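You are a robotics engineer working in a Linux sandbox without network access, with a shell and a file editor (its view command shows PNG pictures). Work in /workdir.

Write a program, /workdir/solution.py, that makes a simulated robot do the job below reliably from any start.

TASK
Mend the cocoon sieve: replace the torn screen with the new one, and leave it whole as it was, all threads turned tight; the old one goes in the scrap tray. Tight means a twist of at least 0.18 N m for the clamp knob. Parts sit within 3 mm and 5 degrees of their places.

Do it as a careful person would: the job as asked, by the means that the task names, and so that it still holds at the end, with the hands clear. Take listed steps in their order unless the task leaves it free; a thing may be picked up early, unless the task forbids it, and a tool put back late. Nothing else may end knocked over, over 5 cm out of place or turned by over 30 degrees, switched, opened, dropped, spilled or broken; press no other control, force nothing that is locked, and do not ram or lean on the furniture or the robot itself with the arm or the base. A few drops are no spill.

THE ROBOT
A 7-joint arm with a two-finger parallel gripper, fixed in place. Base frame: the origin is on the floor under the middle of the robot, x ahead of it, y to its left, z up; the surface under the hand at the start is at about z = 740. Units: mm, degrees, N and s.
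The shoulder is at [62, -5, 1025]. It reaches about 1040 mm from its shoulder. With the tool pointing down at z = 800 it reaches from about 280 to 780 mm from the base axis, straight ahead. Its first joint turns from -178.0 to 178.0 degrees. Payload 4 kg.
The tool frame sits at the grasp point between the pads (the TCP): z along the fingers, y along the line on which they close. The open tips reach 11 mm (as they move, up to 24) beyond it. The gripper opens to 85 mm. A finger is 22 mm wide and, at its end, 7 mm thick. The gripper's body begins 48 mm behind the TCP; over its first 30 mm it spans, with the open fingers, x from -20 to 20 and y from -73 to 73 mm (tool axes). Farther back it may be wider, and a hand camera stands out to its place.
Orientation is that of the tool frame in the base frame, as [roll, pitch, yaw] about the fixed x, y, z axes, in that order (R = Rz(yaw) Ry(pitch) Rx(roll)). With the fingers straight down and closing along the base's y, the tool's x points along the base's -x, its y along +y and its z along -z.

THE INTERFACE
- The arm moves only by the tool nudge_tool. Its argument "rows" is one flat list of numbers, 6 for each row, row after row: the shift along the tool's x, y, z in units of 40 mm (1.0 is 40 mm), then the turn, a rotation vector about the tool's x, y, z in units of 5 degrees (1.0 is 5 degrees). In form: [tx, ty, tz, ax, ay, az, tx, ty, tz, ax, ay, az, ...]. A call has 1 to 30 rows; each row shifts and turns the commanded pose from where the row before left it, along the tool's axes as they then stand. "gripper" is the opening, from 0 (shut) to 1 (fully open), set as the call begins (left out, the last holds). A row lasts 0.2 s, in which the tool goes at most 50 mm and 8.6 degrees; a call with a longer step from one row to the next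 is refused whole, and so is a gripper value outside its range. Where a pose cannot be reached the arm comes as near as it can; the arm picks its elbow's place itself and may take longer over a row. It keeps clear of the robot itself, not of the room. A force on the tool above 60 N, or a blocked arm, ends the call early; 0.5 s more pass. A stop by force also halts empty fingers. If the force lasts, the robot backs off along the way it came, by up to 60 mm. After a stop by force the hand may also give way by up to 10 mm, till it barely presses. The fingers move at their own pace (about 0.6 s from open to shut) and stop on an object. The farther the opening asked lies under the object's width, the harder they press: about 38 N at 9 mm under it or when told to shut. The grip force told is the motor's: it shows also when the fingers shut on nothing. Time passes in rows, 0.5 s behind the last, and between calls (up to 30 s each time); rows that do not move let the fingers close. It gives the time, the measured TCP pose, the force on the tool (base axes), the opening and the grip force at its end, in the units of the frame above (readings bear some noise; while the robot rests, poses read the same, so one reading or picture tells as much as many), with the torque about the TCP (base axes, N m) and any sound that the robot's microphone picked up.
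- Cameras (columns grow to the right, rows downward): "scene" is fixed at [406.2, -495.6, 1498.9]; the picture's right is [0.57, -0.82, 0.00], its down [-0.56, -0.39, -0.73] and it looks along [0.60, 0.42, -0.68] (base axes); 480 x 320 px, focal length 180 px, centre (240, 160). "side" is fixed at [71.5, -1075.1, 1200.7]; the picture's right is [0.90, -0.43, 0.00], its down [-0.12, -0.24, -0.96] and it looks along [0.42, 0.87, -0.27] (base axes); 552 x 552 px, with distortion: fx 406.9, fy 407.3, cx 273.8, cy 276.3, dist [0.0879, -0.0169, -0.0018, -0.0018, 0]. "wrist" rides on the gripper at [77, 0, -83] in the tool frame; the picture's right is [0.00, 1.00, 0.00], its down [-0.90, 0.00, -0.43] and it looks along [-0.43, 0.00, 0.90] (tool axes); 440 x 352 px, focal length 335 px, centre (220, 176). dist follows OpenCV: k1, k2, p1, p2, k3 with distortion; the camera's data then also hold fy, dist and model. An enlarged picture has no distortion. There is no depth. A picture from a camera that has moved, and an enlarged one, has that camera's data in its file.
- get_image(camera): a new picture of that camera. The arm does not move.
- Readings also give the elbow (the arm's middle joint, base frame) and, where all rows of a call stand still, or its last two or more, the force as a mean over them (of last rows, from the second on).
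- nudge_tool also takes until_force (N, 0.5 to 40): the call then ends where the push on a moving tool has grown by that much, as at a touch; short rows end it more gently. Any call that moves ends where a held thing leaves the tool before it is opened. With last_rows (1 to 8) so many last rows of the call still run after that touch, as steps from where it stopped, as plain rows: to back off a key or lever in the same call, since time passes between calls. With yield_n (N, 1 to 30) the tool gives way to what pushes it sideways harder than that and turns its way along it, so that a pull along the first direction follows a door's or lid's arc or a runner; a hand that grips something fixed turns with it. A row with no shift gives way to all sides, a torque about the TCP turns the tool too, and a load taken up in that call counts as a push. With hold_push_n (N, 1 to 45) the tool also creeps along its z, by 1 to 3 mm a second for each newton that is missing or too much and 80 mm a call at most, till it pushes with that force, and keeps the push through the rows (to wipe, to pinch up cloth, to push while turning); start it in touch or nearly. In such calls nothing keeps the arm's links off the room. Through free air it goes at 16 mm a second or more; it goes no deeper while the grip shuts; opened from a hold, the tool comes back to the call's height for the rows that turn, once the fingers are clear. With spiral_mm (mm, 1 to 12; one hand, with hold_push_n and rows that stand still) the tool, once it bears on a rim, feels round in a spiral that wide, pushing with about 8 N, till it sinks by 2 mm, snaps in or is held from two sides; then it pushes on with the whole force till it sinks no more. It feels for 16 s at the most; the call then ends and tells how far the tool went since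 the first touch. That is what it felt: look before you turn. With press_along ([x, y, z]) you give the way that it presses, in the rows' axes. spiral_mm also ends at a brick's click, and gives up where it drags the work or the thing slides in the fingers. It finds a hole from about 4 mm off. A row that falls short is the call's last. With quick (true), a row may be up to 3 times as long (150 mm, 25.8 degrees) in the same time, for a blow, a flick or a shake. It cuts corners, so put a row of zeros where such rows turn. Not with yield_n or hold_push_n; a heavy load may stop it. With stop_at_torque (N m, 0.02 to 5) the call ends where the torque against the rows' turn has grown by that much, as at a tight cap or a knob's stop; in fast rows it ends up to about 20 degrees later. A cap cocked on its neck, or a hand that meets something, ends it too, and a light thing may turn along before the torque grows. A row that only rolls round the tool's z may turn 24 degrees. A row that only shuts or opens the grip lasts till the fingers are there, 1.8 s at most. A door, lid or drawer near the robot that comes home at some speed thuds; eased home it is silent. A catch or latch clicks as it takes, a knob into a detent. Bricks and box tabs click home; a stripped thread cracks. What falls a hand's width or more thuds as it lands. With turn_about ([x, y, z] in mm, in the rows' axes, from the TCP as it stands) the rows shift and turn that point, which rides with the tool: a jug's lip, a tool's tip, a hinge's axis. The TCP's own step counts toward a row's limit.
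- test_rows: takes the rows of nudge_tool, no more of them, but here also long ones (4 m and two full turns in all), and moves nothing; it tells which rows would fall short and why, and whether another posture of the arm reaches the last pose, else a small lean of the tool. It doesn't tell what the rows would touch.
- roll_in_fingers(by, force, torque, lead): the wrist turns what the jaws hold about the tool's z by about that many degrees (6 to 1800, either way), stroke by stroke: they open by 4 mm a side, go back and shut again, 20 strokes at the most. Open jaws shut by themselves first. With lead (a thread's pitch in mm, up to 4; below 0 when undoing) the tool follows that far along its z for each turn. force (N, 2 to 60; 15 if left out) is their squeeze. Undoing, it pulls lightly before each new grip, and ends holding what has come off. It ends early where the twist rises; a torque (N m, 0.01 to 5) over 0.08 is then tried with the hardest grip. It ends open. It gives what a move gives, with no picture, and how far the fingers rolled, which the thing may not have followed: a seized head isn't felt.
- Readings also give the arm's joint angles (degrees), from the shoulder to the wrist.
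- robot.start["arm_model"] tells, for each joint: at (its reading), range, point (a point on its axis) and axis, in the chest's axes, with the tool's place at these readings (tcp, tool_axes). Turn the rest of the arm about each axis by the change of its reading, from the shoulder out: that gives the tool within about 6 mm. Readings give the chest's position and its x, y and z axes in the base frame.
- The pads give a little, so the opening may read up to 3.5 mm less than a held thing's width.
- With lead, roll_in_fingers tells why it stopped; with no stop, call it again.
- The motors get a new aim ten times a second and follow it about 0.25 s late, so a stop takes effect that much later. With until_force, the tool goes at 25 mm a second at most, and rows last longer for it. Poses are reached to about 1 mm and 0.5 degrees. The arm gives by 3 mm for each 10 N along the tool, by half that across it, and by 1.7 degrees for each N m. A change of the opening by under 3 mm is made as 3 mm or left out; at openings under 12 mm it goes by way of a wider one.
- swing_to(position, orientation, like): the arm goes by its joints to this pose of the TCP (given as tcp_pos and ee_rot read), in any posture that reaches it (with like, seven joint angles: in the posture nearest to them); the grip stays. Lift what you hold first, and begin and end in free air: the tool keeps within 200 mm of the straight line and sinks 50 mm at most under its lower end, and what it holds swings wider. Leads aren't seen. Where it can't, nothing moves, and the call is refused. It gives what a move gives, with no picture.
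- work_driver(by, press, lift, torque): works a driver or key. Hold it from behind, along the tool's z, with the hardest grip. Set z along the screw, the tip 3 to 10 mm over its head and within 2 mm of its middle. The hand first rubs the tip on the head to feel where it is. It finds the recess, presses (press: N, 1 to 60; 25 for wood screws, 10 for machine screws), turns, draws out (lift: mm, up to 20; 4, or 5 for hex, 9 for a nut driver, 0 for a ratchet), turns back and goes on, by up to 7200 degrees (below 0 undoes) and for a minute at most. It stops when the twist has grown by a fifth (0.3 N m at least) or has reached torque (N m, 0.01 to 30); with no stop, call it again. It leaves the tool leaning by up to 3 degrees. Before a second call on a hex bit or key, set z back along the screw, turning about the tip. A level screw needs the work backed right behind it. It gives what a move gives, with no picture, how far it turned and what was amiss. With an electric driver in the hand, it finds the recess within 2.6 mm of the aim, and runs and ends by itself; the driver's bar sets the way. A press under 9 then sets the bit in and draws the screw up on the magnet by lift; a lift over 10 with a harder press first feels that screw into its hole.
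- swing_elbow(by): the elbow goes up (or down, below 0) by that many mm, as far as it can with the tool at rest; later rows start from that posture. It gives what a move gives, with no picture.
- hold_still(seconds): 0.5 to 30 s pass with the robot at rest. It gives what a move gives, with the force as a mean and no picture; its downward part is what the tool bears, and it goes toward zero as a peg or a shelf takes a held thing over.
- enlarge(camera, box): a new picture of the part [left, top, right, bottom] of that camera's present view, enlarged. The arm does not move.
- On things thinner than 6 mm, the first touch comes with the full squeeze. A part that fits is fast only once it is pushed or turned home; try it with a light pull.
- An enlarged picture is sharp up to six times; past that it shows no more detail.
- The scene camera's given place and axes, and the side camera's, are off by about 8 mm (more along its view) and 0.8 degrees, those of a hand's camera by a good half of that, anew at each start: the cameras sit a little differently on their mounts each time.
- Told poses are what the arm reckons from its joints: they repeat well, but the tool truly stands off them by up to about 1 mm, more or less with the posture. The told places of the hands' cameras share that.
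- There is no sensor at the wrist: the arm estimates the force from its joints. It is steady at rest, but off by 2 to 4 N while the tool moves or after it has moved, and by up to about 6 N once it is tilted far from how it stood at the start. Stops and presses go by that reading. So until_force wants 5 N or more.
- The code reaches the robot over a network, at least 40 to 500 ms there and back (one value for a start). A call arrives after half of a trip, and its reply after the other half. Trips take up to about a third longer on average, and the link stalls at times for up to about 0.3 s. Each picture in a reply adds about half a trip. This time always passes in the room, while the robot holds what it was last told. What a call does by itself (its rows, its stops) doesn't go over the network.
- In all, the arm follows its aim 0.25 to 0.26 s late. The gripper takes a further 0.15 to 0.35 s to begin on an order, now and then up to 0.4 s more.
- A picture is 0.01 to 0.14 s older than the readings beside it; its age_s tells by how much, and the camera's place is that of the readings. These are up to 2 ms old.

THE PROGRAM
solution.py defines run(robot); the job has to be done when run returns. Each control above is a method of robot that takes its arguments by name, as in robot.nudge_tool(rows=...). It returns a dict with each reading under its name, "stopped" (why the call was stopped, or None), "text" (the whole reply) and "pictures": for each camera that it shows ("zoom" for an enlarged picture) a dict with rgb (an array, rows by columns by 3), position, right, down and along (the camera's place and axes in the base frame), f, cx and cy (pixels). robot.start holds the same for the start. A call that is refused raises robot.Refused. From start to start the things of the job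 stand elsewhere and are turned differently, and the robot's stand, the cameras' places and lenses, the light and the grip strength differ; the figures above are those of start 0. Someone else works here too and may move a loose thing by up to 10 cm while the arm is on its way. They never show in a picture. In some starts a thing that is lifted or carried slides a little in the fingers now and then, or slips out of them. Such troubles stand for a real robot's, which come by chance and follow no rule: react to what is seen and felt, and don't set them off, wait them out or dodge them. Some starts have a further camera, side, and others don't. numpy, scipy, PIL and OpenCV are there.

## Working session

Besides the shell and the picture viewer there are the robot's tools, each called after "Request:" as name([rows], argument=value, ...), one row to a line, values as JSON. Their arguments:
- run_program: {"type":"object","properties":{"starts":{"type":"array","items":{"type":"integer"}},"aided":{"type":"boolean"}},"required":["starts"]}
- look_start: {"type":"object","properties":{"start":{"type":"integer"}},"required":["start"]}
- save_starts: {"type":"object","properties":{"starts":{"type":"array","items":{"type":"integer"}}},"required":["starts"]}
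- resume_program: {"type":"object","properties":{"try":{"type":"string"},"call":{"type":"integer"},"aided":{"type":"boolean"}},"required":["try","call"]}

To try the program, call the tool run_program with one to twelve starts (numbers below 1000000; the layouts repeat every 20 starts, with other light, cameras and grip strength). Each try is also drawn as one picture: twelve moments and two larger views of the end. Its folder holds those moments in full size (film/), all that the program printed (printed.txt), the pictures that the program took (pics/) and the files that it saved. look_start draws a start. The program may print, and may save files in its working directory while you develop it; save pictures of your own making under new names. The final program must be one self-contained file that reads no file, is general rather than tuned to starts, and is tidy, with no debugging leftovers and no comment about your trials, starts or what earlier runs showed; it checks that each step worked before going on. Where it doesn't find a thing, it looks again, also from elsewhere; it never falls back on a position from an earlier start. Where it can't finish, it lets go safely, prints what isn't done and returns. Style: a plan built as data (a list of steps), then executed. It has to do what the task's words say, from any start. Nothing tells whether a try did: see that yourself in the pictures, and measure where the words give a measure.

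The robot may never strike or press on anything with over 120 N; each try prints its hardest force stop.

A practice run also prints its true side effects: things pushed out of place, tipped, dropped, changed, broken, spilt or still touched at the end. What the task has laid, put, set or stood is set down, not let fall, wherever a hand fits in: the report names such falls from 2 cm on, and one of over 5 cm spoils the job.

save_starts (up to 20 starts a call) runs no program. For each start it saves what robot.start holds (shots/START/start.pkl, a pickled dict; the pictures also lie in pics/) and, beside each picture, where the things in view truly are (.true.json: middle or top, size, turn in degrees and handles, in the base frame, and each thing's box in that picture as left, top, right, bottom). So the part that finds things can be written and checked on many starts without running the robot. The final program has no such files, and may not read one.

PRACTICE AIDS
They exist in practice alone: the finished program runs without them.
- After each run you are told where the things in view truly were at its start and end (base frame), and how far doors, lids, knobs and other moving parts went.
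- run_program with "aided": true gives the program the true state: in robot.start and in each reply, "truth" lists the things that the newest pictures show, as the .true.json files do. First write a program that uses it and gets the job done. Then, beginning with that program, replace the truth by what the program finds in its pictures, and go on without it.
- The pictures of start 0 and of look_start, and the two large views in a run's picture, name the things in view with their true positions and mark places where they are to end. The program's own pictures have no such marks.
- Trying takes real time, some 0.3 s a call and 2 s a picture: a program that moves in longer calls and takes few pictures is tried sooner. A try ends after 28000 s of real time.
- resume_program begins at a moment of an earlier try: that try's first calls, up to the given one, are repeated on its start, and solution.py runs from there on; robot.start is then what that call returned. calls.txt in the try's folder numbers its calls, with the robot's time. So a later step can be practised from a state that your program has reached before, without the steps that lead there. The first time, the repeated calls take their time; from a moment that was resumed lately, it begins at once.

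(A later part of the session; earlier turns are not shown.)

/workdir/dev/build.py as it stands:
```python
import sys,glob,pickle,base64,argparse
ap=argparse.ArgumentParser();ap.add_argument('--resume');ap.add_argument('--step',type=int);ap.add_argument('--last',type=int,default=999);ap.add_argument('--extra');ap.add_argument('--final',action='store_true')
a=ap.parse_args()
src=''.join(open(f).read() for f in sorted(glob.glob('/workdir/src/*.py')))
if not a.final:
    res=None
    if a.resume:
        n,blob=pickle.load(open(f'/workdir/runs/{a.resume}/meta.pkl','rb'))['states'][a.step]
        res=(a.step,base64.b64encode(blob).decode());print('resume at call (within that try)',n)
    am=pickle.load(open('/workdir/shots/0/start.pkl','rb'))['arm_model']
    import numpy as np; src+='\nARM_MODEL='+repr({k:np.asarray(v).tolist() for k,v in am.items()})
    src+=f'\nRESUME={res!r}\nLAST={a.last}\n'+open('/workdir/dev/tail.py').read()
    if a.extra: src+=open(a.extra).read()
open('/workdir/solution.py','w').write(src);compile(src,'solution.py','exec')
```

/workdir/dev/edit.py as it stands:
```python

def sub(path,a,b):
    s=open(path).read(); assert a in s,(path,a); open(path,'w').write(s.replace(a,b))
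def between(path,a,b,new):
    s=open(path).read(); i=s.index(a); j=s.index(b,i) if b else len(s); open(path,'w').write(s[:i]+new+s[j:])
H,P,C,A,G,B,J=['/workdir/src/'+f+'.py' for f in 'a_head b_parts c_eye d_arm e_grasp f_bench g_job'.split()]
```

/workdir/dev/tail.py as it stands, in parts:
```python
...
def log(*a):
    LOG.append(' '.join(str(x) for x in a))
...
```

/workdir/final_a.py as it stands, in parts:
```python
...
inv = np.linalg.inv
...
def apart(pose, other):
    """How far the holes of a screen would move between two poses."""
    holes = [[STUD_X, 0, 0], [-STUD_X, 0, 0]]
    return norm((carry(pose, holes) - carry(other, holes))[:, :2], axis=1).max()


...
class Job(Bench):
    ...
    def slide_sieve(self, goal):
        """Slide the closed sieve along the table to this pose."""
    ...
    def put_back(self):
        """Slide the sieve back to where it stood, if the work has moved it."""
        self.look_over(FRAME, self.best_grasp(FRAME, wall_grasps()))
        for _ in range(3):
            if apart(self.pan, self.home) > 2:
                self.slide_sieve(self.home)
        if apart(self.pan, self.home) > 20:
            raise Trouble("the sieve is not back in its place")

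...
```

View /workdir/v.png

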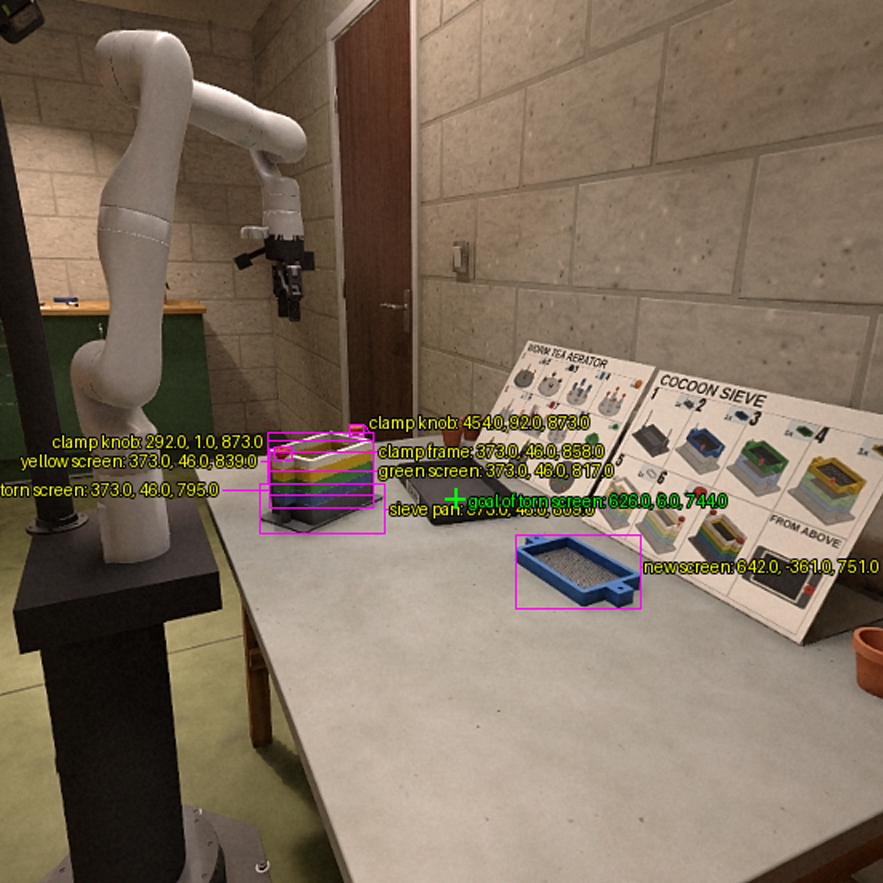

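```bash
cd /workdir && python3 - <<'E'
import glob,re,numpy as np
R=[]
for f in sorted(glob.glob('/workdir/runs/0[4-6]*/log.txt')):
    s=open(f).read()
    if '==== step 20' not in s: continue
    num=lambda t:np.array(t.split(),float)
    m=re.findall(r'calibrate \[([^\]]*)\] yaw (\S+)',s)[-1]; home=np.r_[num(m[0])[:2],float(m[1])]
    t=s[s.index('==== step 19'):]
    fits=[np.r_[num(a)[:2],float(b)] for a,b in re.findall(r'fit clamp frame \[([^\]]*)\] yaw (\S+)',t)]
    if 'TROUBLE' in t: continue
    for k in range(1,len(fits)-1,2):
        a,b=fits[k]-home,fits[k+1]-home
        a[2]=(a[2]+90)%180-90;b[2]=(b[2]+90)%180-90
        u=a[:2]/np.hypot(*a[:2])
        R.append((np.hypot(*a[:2]),b[:2]@u,np.cross(u,b[:2]),a[2],b[2],k//2))
R=np.array(R);np.set_printoptions(precision=1,suppress=True,linewidth=150)
for lo,hi in ((0,1.5),(1.5,2.5),(2.5,5),(5,500)):
    r=R[(R[:,0]>=lo)&(R[:,0]<hi)];print(lo,hi,len(r),'left along',r[:,1].mean().round(2),r[:,1].std().round(2),'across',r[:,2].std().round(2),'yaw before/after',r[:,3].mean().round(2),r[:,3].std().round(2),r[:,4].mean().round(2),r[:,4].std().round(2))
print(R[R[:,5]==2])
E
```

```text
0 1.5 17 left along 0.65 0.69 across 0.71 yaw before/after -1.01 0.29 -0.55 0.46
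1.5 2.5 26 left along 1.2 0.81 across 0.63 yaw before/after -0.58 0.76 -0.61 0.5
2.5 5 5 left along 1.0 0.53 across 0.8 yaw before/after -0.82 1.13 -0.81 0.32
5 500 18 left along 0.95 0.8 across 0.94 yaw before/after -0.04 1.76 -1.0 0.48
[[ 1.5  1.3  0.3 -0.8 -0.7  2. ]
 [ 1.2  1.1  0.2 -0.8 -0.7  2. ]
 [ 1.6  2.   0.2 -0.5 -0.6  2. ]
 [ 1.6  1.7 -0.2 -1.2 -1.2  2. ]
 [ 1.7  1.6 -0.2 -1.4 -1.3  2. ]
 [ 1.7  1.6 -0.1 -0.9 -0.9  2. ]
 [ 1.8  1.4 -1.1  0.6  0.1  2. ]
 [ 0.9  0.8  0.1 -1.  -0.9  2. ]
 [ 0.8  1.1 -0.  -1.3 -1.3  2. ]
 [ 1.   0.6 -1.1 -1.1 -0.7  2. ]
 [ 2.1  2.  -0.4  0.5 -0.5  2. ]
 [ 1.3  1.4  0.2 -0.6 -0.7  2. ]
 [ 2.   1.9 -0.5 -0.4 -0.4  2. ]
 [ 2.2  1.1  0.3 -1.  -0.9  2. ]]<stdin>:15: DeprecationWarning: Arrays of 2-dimensional vectors are deprecated. Use arrays of 3-dimensional vectors instead. (deprecated in NumPy 2.0)
```

```bash
cd /workdir && python3 - <<'E'
exec(open('dev/edit.py').read())
sub(J,'''        for _ in range(3):
            if apart(self.pan, self.home) > 2:
                self.slide_sieve(self.home)
''','''        aim = self.home
        for _ in range(3):
            if apart(self.pan, self.home) > 2:
                self.slide_sieve(aim)
                aim = self.home @ inv(self.pan) @ aim       # what a slide falls short by goes into the next
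''')
E
python3 dev/build.py --final && cp solution.py final_b.py && cp -r src src_065 && diff final_a.py solution.py; awk 'length>120' solution.py; grep -n -B3 "^# -----.* the job" solution.py
```

```text
423,424c423,424
<         """How far the upper arm is turned from the posture with the elbow over the shoulder."""
<         return abs(self.reading["joint angles"][2])
---
>         """How far the upper arm or the forearm is turned from the posture with the elbow over the shoulder."""
>         return max(abs(self.reading["joint angles"][joint]) for joint in (2, 4))
557a558,565
>     def tug(self, length):
>         """Pull the upright tool lightly upward and let it back. Returns how far it rose."""
>         low = self.pose[2, 3]
>         self.send([[0, 0, -1, 0, 0, 0]] * length, until_force=8)
>         rise = self.pose[2, 3] - low
>         self.send([[0, 0, 1, 0, 0, 0]] * length, until_force=8)
>         return rise
> 
907a916
> CATCH = 60                                  # a turn that lets a knob catch its thread
996a1006
>             self.arm.straighten(self.table + HIGH)
1027a1038
>         aim = self.home
1030c1041,1042
<                 self.slide_sieve(self.home)
---
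>                 self.slide_sieve(aim)
>                 aim = self.home @ inv(self.pan) @ aim       # what a slide falls short by goes into the next
1090c1102,1103
<         self.travel(shift(0, 0, STUD_PIN + 15) @ self.over_knob(knob, DO_UP))
---
>         tool = self.over_knob(knob, DO_UP + CATCH)
>         self.travel(shift(0, 0, STUD_PIN + 15) @ tool)
1092c1105
<         start = shift(0, 0, THREAD) @ self.over_knob(knob, DO_UP) @ inv(self.in_hand @ self.grasp.tool)
---
>         start = shift(0, 0, THREAD) @ tool @ inv(self.in_hand @ self.grasp.tool)
1104a1118,1125
>     def catch_thread(self, knob):
>         """Turn a knob that sits loose on its stud, without letting go, till a light pull no longer lifts it."""
>         for _ in range(3):
>             self.arm.send([[0, 0, 0, 0, 0, CATCH / 4]] * 4)
>             if self.arm.tug(3) < 1.5:
>                 return
>         raise Trouble(f"the {knob.name} does not catch its thread")
> 
1112a1134
>             self.catch_thread(knob)
908-        if best[1] is None:
909-            raise Trouble(f"there is no room for the {part.name}")
910-        return best[1]
911:# ---------------------------------------------------------------- the job
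```

```bash
cd /workdir && printf '\n\n' >> src/f_bench.py && python3 dev/build.py --final && cp solution.py final_b.py && cp src/* src_065/ && grep -n -B3 "^# -----" solution.py | grep -v '^[0-9]*-$' | head -30; md5sum solution.py
```

```text
21-    """A step did not work."""
24:# ---------------------------------------------------------------- geometry
--
67-    return np.stack(np.meshgrid(*axes, indexing="ij"), -1)
70:# ---------------------------------------------------------------- the parts
--
170-    return PAN_TOP + sum(one.height for one in SCREENS[:count]) + part.height * (part in (*KNOBS, KNOB_PAIR))
173:# ---------------------------------------------------------------- seeing
--
387-        return first @ nudged(frame)
390:# ---------------------------------------------------------------- moving
--
568-        return self.opening
571:# ---------------------------------------------------------------- grasps
--
638-            for grasp in wall_grasps(lean) + (lug_grasps(lean) if lean else [])]
641:# ---------------------------------------------------------------- the bench
--
910-        return best[1]
913:# ---------------------------------------------------------------- the job
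a7e799e144d2d44a27410bd297aa8af9  solution.py
```

Request:
run_program(starts=[112,113,114,115,116,117,118,119,121,122,131,124])

```text
start 112: the program ran to its end; ended at 1456 s after 388 calls; force stops 0; side effects: none; picture: runs/065_start112/film.png
truly, at the start (base frame, mm): sieve pan middle [366.0, -66.0, 809.0], turned -129.0 degrees; new screen middle [706.0, -408.0, 751.0], turned -91.0 degrees; green screen middle [366.0, -66.0, 817.0], turned -129.0 degrees; yellow screen middle [366.0, -66.0, 839.0], turned -129.0 degrees; clamp frame middle [366.0, -66.0, 858.0], turned -129.0 degrees; clamp knob middle [424.0, 7.0, 873.0], turned -129.0 degrees; clamp knob middle [307.0, -138.0, 873.0], turned -129.0 degrees; torn screen middle [366.0, -66.0, 795.0], turned -129.0 degrees; scrap tray top [645.0, -67.0, 744.0], turned -64.0 degrees; scrap tray middle [645.0, -67.0, 757.0], turned -64.0 degrees
truly, at the end (base frame, mm): sieve pan middle [366.0, -64.0, 809.0], turned -129.0 degrees; new screen middle [366.0, -65.0, 795.0], turned -129.0 degrees; green screen middle [366.0, -65.0, 817.0], turned -129.0 degrees; yellow screen middle [366.0, -65.0, 839.0], turned -129.0 degrees; clamp frame middle [365.0, -65.0, 858.0], turned -129.0 degrees; clamp knob middle [425.0, 8.0, 873.0], turned 162.0 degrees; clamp knob middle [308.0, -137.0, 873.0], turned 162.0 degrees; torn screen middle [645.0, -66.0, 755.0], turned 116.0 degrees; scrap tray top [645.0, -67.0, 744.0], turned -64.0 degrees
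The sieve is mended.

start 113: the program ran to its end; ended at 1534 s after 404 calls; force stops 0; side effects: none; picture: runs/065_start113/film.png
truly, at the start (base frame, mm): sieve pan middle [339.0, 55.0, 809.0], turned -139.0 degrees; new screen middle [699.0, -376.0, 751.0], turned -93.0 degrees; green screen middle [339.0, 55.0, 817.0], turned -139.0 degrees; yellow screen middle [339.0, 55.0, 839.0], turned -139.0 degrees; clamp frame middle [339.0, 55.0, 858.0], turned -139.0 degrees; clamp knob middle [410.0, 116.0, 873.0], turned -139.0 degrees; clamp knob middle [269.0, -5.0, 873.0], turned -139.0 degrees; torn screen middle [339.0, 55.0, 795.0], turned -139.0 degrees; scrap tray top [614.0, -7.0, 744.0], turned -82.0 degrees
truly, at the end (base frame, mm): sieve pan middle [340.0, 56.0, 809.0], turned -139.0 degrees; new screen middle [340.0, 55.0, 795.0], turned -139.0 degrees; green screen middle [341.0, 56.0, 817.0], turned -139.0 degrees; yellow screen middle [341.0, 57.0, 839.0], turned -139.0 degrees; clamp frame middle [340.0, 56.0, 858.0], turned -139.0 degrees; clamp knob middle [410.0, 117.0, 873.0], turned 165.0 degrees; clamp knob middle [270.0, -5.0, 873.0], turned -22.0 degrees; torn screen middle [615.0, -8.0, 755.0], turned 98.0 degrees; scrap tray top [614.0, -7.0, 744.0], turned -82.0 degrees
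Trouble: the yellow screen does not lift.
The sieve is mended.

start 114: the program ran to its end; ended at 1643 s after 419 calls; force stops 0; side effects: none; picture: runs/065_start114/film.png
truly, at the start (base frame, mm): sieve pan middle [536.0, -262.0, 809.0], turned 152.0 degrees; new screen middle [644.0, -510.0, 751.0], turned -81.0 degrees; green screen middle [536.0, -262.0, 817.0], turned 152.0 degrees; yellow screen middle [536.0, -262.0, 839.0], turned 152.0 degrees; clamp frame middle [536.0, -262.0, 858.0], turned 152.0 degrees; clamp knob middle [618.0, -305.0, 873.0], turned 152.0 degrees; clamp knob middle [453.0, -219.0, 873.0], turned 152.0 degrees; torn screen middle [536.0, -262.0, 795.0], turned 152.0 degrees; scrap tray top [648.0, 35.0, 744.0], turned -84.0 degrees
truly, at the end (base frame, mm): sieve pan middle [535.0, -262.0, 809.0], turned 152.0 degrees; new screen middle [535.0, -262.0, 795.0], turned 152.0 degrees; green screen middle [534.0, -261.0, 817.0], turned 152.0 degrees; yellow screen middle [536.0, -262.0, 839.0], turned 152.0 degrees; clamp frame middle [534.0, -261.0, 858.0], turned 152.0 degrees; clamp knob middle [617.0, -305.0, 873.0], turned -39.0 degrees; clamp knob middle [453.0, -219.0, 873.0], turned -85.0 degrees; torn screen middle [648.0, 34.0, 755.0], turned 96.0 degrees; scrap tray top [648.0, 35.0, 744.0], turned -84.0 degrees; scrap tray middle [648.0, 35.0, 757.0], turned -84.0 degrees
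Trouble: the green screen has slid in the fingers.
The sieve is mended.

start 115: the program ran to its end; ended at 1619 s after 479 calls; force stops 0; side effects: none; picture: runs/065_start115/film.png
truly, at the start (base frame, mm): sieve pan middle [646.0, -199.0, 809.0], turned 173.0 degrees; new screen middle [728.0, -447.0, 751.0], turned -94.0 degrees; green screen middle [646.0, -199.0, 817.0], turned 173.0 degrees; yellow screen middle [646.0, -199.0, 839.0], turned 173.0 degrees; clamp frame middle [646.0, -199.0, 858.0], turned 173.0 degrees; clamp knob middle [738.0, -210.0, 873.0], turned 173.0 degrees; clamp knob middle [553.0, -188.0, 873.0], turned 173.0 degrees; torn screen middle [646.0, -199.0, 795.0], turned 173.0 degrees; scrap tray top [697.0, 100.0, 744.0], turned -91.0 degrees
truly, at the end (base frame, mm): sieve pan middle [646.0, -199.0, 809.0], turned 172.0 degrees; new screen middle [647.0, -200.0, 795.0], turned 172.0 degrees; green screen middle [647.0, -199.0, 817.0], turned 172.0 degrees; yellow screen middle [647.0, -200.0, 839.0], turned 172.0 degrees; clamp frame middle [645.0, -199.0, 858.0], turned 172.0 degrees; clamp knob middle [738.0, -212.0, 873.0], turned -39.0 degrees; clamp knob middle [554.0, -187.0, 873.0], turned -77.0 degrees; torn screen middle [697.0, 99.0, 755.0], turned -91.0 degrees; scrap tray top [697.0, 100.0, 744.0], turned -91.0 degrees; scrap tray middle [697.0, 100.0, 757.0], turned -91.0 degrees; aerator leaflet middle [939.0, 35.0, 873.0], turned -90.0 degrees
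Trouble: the fingers missed the clamp frame.
The sieve is mended.

start 116: the program ran to its end; ended at 1553 s after 444 calls; force stops 0; side effects: none; picture: runs/065_start116/film.png
truly, at the start (base frame, mm): sieve pan middle [664.0, -136.0, 809.0], turned 166.0 degrees; new screen middle [757.0, -390.0, 751.0], turned -83.0 degrees; green screen middle [664.0, -136.0, 817.0], turned 166.0 degrees; yellow screen middle [664.0, -136.0, 839.0], turned 166.0 degrees; clamp frame middle [664.0, -136.0, 858.0], turned 166.0 degrees; clamp knob middle [754.0, -158.0, 873.0], turned 166.0 degrees; clamp knob middle [574.0, -114.0, 873.0], turned 166.0 degrees; torn screen middle [664.0, -136.0, 795.0], turned 166.0 degrees; scrap tray top [712.0, 170.0, 744.0], turned -103.0 degrees
truly, at the end (base frame, mm): sieve pan middle [664.0, -136.0, 809.0], turned 168.0 degrees; new screen middle [664.0, -136.0, 795.0], turned 168.0 degrees; green screen middle [665.0, -136.0, 817.0], turned 168.0 degrees; yellow screen middle [664.0, -136.0, 839.0], turned 167.0 degrees; clamp frame middle [664.0, -136.0, 858.0], turned 168.0 degrees; clamp knob middle [755.0, -156.0, 873.0], turned -69.0 degrees; clamp knob middle [573.0, -116.0, 873.0], turned -68.0 degrees; torn screen middle [712.0, 168.0, 755.0], turned -103.0 degrees; scrap tray top [712.0, 170.0, 744.0], turned -103.0 degrees; scrap tray middle [712.0, 170.0, 757.0], turned -103.0 degrees
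The sieve is mended.

start 117: the program ran to its end; ended at 1593 s after 449 calls; force stops 0; side effects: none; picture: runs/065_start117/film.png
truly, at the start (base frame, mm): sieve pan middle [549.0, -152.0, 809.0], turned -169.0 degrees; new screen middle [741.0, -402.0, 751.0], turned -96.0 degrees; green screen middle [549.0, -152.0, 817.0], turned -169.0 degrees; yellow screen middle [549.0, -152.0, 839.0], turned -169.0 degrees; clamp frame middle [549.0, -152.0, 858.0], turned -169.0 degrees; clamp knob middle [640.0, -135.0, 873.0], turned -169.0 degrees; clamp knob middle [457.0, -169.0, 873.0], turned -169.0 degrees; torn screen middle [549.0, -152.0, 795.0], turned -169.0 degrees; scrap tray top [695.0, 110.0, 744.0], turned -72.0 degrees; scrap tray middle [695.0, 110.0, 757.0], turned -72.0 degrees
truly, at the end (base frame, mm): sieve pan middle [549.0, -153.0, 809.0], turned -170.0 degrees; new screen middle [548.0, -153.0, 795.0], turned -170.0 degrees; green screen middle [549.0, -153.0, 817.0], turned -170.0 degrees; yellow screen middle [550.0, -153.0, 839.0], turned -170.0 degrees; clamp frame middle [548.0, -152.0, 858.0], turned -170.0 degrees; clamp knob middle [640.0, -137.0, 873.0], turned 50.0 degrees; clamp knob middle [457.0, -168.0, 873.0], turned -70.0 degrees; torn screen middle [695.0, 111.0, 755.0], turned -72.0 degrees; scrap tray top [695.0, 110.0, 744.0], turned -72.0 degrees; scrap tray middle [695.0, 110.0, 757.0], turned -72.0 degrees
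Trouble: the fingers met something on the way to the green screen.
The sieve is mended.

start 118: the program ran to its end; ended at 1691 s after 467 calls; force stops 0; side effects: none; picture: runs/065_start118/film.png
truly, at the start (base frame, mm): sieve pan middle [386.0, -256.0, 809.0], turned -128.0 degrees; new screen middle [718.0, -476.0, 751.0], turned -83.0 degrees; green screen middle [386.0, -256.0, 817.0], turned -128.0 degrees; yellow screen middle [386.0, -256.0, 839.0], turned -128.0 degrees; clamp frame middle [386.0, -256.0, 858.0], turned -128.0 degrees; clamp knob middle [443.0, -182.0, 873.0], turned -128.0 degrees; clamp knob middle [329.0, -330.0, 873.0], turned -128.0 degrees; torn screen middle [386.0, -256.0, 795.0], turned -128.0 degrees; scrap tray top [686.0, 3.0, 744.0], turned -106.0 degrees
truly, at the end (base frame, mm): sieve pan middle [386.0, -256.0, 809.0], turned -127.0 degrees; new screen middle [386.0, -257.0, 795.0], turned -128.0 degrees; green screen middle [386.0, -257.0, 817.0], turned -127.0 degrees; yellow screen middle [386.0, -257.0, 839.0], turned -127.0 degrees; clamp frame middle [385.0, -257.0, 858.0], turned -127.0 degrees; clamp knob middle [442.0, -182.0, 873.0], turned -165.0 degrees; clamp knob middle [329.0, -330.0, 873.0], turned -19.0 degrees; torn screen middle [686.0, 3.0, 755.0], turned -106.0 degrees; scrap tray top [686.0, 3.0, 744.0], turned -106.0 degrees; scrap tray middle [686.0, 3.0, 757.0], turned -106.0 degrees
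Trouble: the clamp frame sticks on the studs.
The sieve is mended.

start 119: the program ran to its end; ended at 1696 s after 510 calls; force stops 0; side effects: none; picture: runs/065_start119/film.png
truly, at the start (base frame, mm): sieve pan middle [442.0, -45.0, 809.0], turned -134.0 degrees; new screen middle [791.0, -476.0, 751.0], turned -94.0 degrees; green screen middle [442.0, -45.0, 817.0], turned -134.0 degrees; yellow screen middle [442.0, -45.0, 839.0], turned -134.0 degrees; clamp frame middle [442.0, -45.0, 858.0], turned -134.0 degrees; clamp knob middle [506.0, 22.0, 873.0], turned -134.0 degrees; clamp knob middle [378.0, -113.0, 873.0], turned -134.0 degrees; torn screen middle [442.0, -45.0, 795.0], turned -134.0 degrees; scrap tray top [718.0, 50.0, 744.0], turned -98.0 degrees
truly, at the end (base frame, mm): sieve pan middle [443.0, -46.0, 809.0], turned -133.0 degrees; new screen middle [443.0, -47.0, 795.0], turned -133.0 degrees; green screen middle [443.0, -46.0, 817.0], turned -133.0 degrees; yellow screen middle [444.0, -46.0, 839.0], turned -133.0 degrees; clamp frame middle [442.0, -46.0, 858.0], turned -133.0 degrees; clamp knob middle [507.0, 21.0, 873.0], turned -96.0 degrees; clamp knob middle [379.0, -114.0, 873.0], turned -42.0 degrees; torn screen middle [718.0, 49.0, 755.0], turned -99.0 degrees; scrap tray top [718.0, 50.0, 744.0], turned -98.0 degrees
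Trouble: the fingers met something on the way to the yellow screen.
Trouble: the yellow screen has slid in the fingers.
Trouble: the first clamp knob does not lift.
The sieve is mended.

start 121: the program ran to its end; ended at 1615 s after 438 calls; force stops 0; side effects: none; picture: runs/065_start121/film.png
truly, at the start (base frame, mm): sieve pan middle [663.0, -157.0, 809.0], turned 173.0 degrees; new screen middle [738.0, -347.0, 751.0], turned -85.0 degrees; green screen middle [663.0, -157.0, 817.0], turned 173.0 degrees; yellow screen middle [663.0, -157.0, 839.0], turned 173.0 degrees; clamp frame middle [663.0, -157.0, 858.0], turned 173.0 degrees; clamp knob middle [755.0, -169.0, 873.0], turned 173.0 degrees; clamp knob middle [570.0, -145.0, 873.0], turned 173.0 degrees; torn screen middle [663.0, -157.0, 795.0], turned 173.0 degrees; scrap tray top [715.0, 128.0, 744.0], turned -85.0 degrees
truly, at the end (base frame, mm): sieve pan middle [663.0, -157.0, 809.0], turned 172.0 degrees; new screen middle [664.0, -157.0, 795.0], turned 172.0 degrees; green screen middle [664.0, -158.0, 817.0], turned 172.0 degrees; yellow screen middle [664.0, -158.0, 839.0], turned 172.0 degrees; clamp frame middle [662.0, -158.0, 858.0], turned 172.0 degrees; clamp knob middle [756.0, -170.0, 873.0], turned -30.0 degrees; clamp knob middle [571.0, -145.0, 873.0], turned 122.0 degrees; torn screen middle [715.0, 127.0, 755.0], turned -85.0 degrees; scrap tray top [715.0, 128.0, 744.0], turned -85.0 degrees; scrap tray middle [715.0, 128.0, 757.0], turned -85.0 degrees
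Trouble: the clamp frame has slid in the fingers.
The sieve is mended.

start 122: the program ran to its end; ended at 1541 s after 394 calls; force stops 0; side effects: none; picture: runs/065_start122/film.png
truly, at the start (base frame, mm): sieve pan middle [543.0, -275.0, 809.0], turned -164.0 degrees; new screen middle [744.0, -567.0, 751.0], turned -98.0 degrees; green screen middle [543.0, -275.0, 817.0], turned -164.0 degrees; yellow screen middle [543.0, -275.0, 839.0], turned -164.0 degrees; clamp frame middle [543.0, -275.0, 858.0], turned -164.0 degrees; clamp knob middle [632.0, -250.0, 873.0], turned -164.0 degrees; clamp knob middle [453.0, -300.0, 873.0], turned -164.0 degrees; torn screen middle [543.0, -275.0, 795.0], turned -164.0 degrees; scrap tray top [653.0, 71.0, 744.0], turned -108.0 degrees
truly, at the end (base frame, mm): sieve pan middle [543.0, -275.0, 809.0], turned -164.0 degrees; new screen middle [542.0, -275.0, 795.0], turned -164.0 degrees; green screen middle [544.0, -276.0, 817.0], turned -164.0 degrees; yellow screen middle [542.0, -275.0, 839.0], turned -165.0 degrees; clamp frame middle [542.0, -276.0, 858.0], turned -164.0 degrees; clamp knob middle [633.0, -250.0, 873.0], turned -38.0 degrees; clamp knob middle [453.0, -300.0, 873.0], turned -57.0 degrees; torn screen middle [653.0, 70.0, 755.0], turned -107.0 degrees; scrap tray top [653.0, 71.0, 744.0], turned -108.0 degrees
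The sieve is mended.

start 131: the program ran to its end; ended at 1701 s after 494 calls; force stops 0; side effects: none; picture: runs/065_start131/film.png
truly, at the start (base frame, mm): sieve pan middle [690.0, -298.0, 809.0], turned 177.0 degrees; new screen middle [846.0, -588.0, 751.0], turned -98.0 degrees; green screen middle [690.0, -298.0, 817.0], turned 177.0 degrees; yellow screen middle [690.0, -298.0, 839.0], turned 177.0 degrees; clamp frame middle [690.0, -298.0, 858.0], turned 177.0 degrees; clamp knob middle [783.0, -303.0, 873.0], turned 177.0 degrees; clamp knob middle [597.0, -292.0, 873.0], turned 177.0 degrees; torn screen middle [690.0, -298.0, 795.0], turned 177.0 degrees; scrap tray top [740.0, -1.0, 744.0], turned -111.0 degrees
truly, at the end (base frame, mm): sieve pan middle [690.0, -297.0, 809.0], turned 176.0 degrees; new screen middle [690.0, -297.0, 795.0], turned 176.0 degrees; green screen middle [690.0, -297.0, 817.0], turned 176.0 degrees; yellow screen middle [690.0, -297.0, 839.0], turned 176.0 degrees; clamp frame middle [689.0, -297.0, 858.0], turned 176.0 degrees; clamp knob middle [783.0, -303.0, 873.0], turned -92.0 degrees; clamp knob middle [597.0, -291.0, 873.0], turned -73.0 degrees; torn screen middle [740.0, -1.0, 755.0], turned -111.0 degrees; scrap tray top [740.0, -1.0, 744.0], turned -111.0 degrees; scrap tray middle [740.0, -1.0, 757.0], turned -111.0 degrees
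Trouble: the fingers missed the second clamp knob.
The sieve is mended.

start 124: the program ran to its end; ended at 1789 s after 538 calls; force stops 0; side effects: none; picture: runs/065_start124/film.png
truly, at the start (base frame, mm): sieve pan middle [552.0, 131.0, 809.0], turned 170.0 degrees; new screen middle [739.0, -338.0, 751.0], turned -103.0 degrees; green screen middle [552.0, 131.0, 817.0], turned 170.0 degrees; yellow screen middle [552.0, 131.0, 839.0], turned 170.0 degrees; clamp frame middle [552.0, 131.0, 858.0], turned 170.0 degrees; clamp knob middle [644.0, 116.0, 873.0], turned 170.0 degrees; clamp knob middle [461.0, 147.0, 873.0], turned 170.0 degrees; torn screen middle [552.0, 131.0, 795.0], turned 170.0 degrees; scrap tray top [782.0, 130.0, 744.0], turned -90.0 degrees
truly, at the end (base frame, mm): sieve pan middle [554.0, 131.0, 809.0], turned 170.0 degrees; new screen middle [554.0, 131.0, 795.0], turned 170.0 degrees; green screen middle [554.0, 131.0, 817.0], turned 170.0 degrees; yellow screen middle [554.0, 131.0, 839.0], turned 170.0 degrees; clamp frame middle [553.0, 132.0, 858.0], turned 170.0 degrees; clamp knob middle [645.0, 115.0, 873.0], turned -81.0 degrees; clamp knob middle [462.0, 147.0, 873.0], turned -159.0 degrees; torn screen middle [782.0, 133.0, 755.0], turned -90.0 degrees; scrap tray top [782.0, 130.0, 744.0], turned -90.0 degrees; scrap tray middle [782.0, 130.0, 757.0], turned -90.0 degrees
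Trouble: the new screen has slid in the fingers.
Trouble: the yellow screen has slid in the fingers.
Trouble: the clamp frame has slid in the fingers.
Trouble: the clamp frame has slid in the fingers.
The sieve is mended.
```

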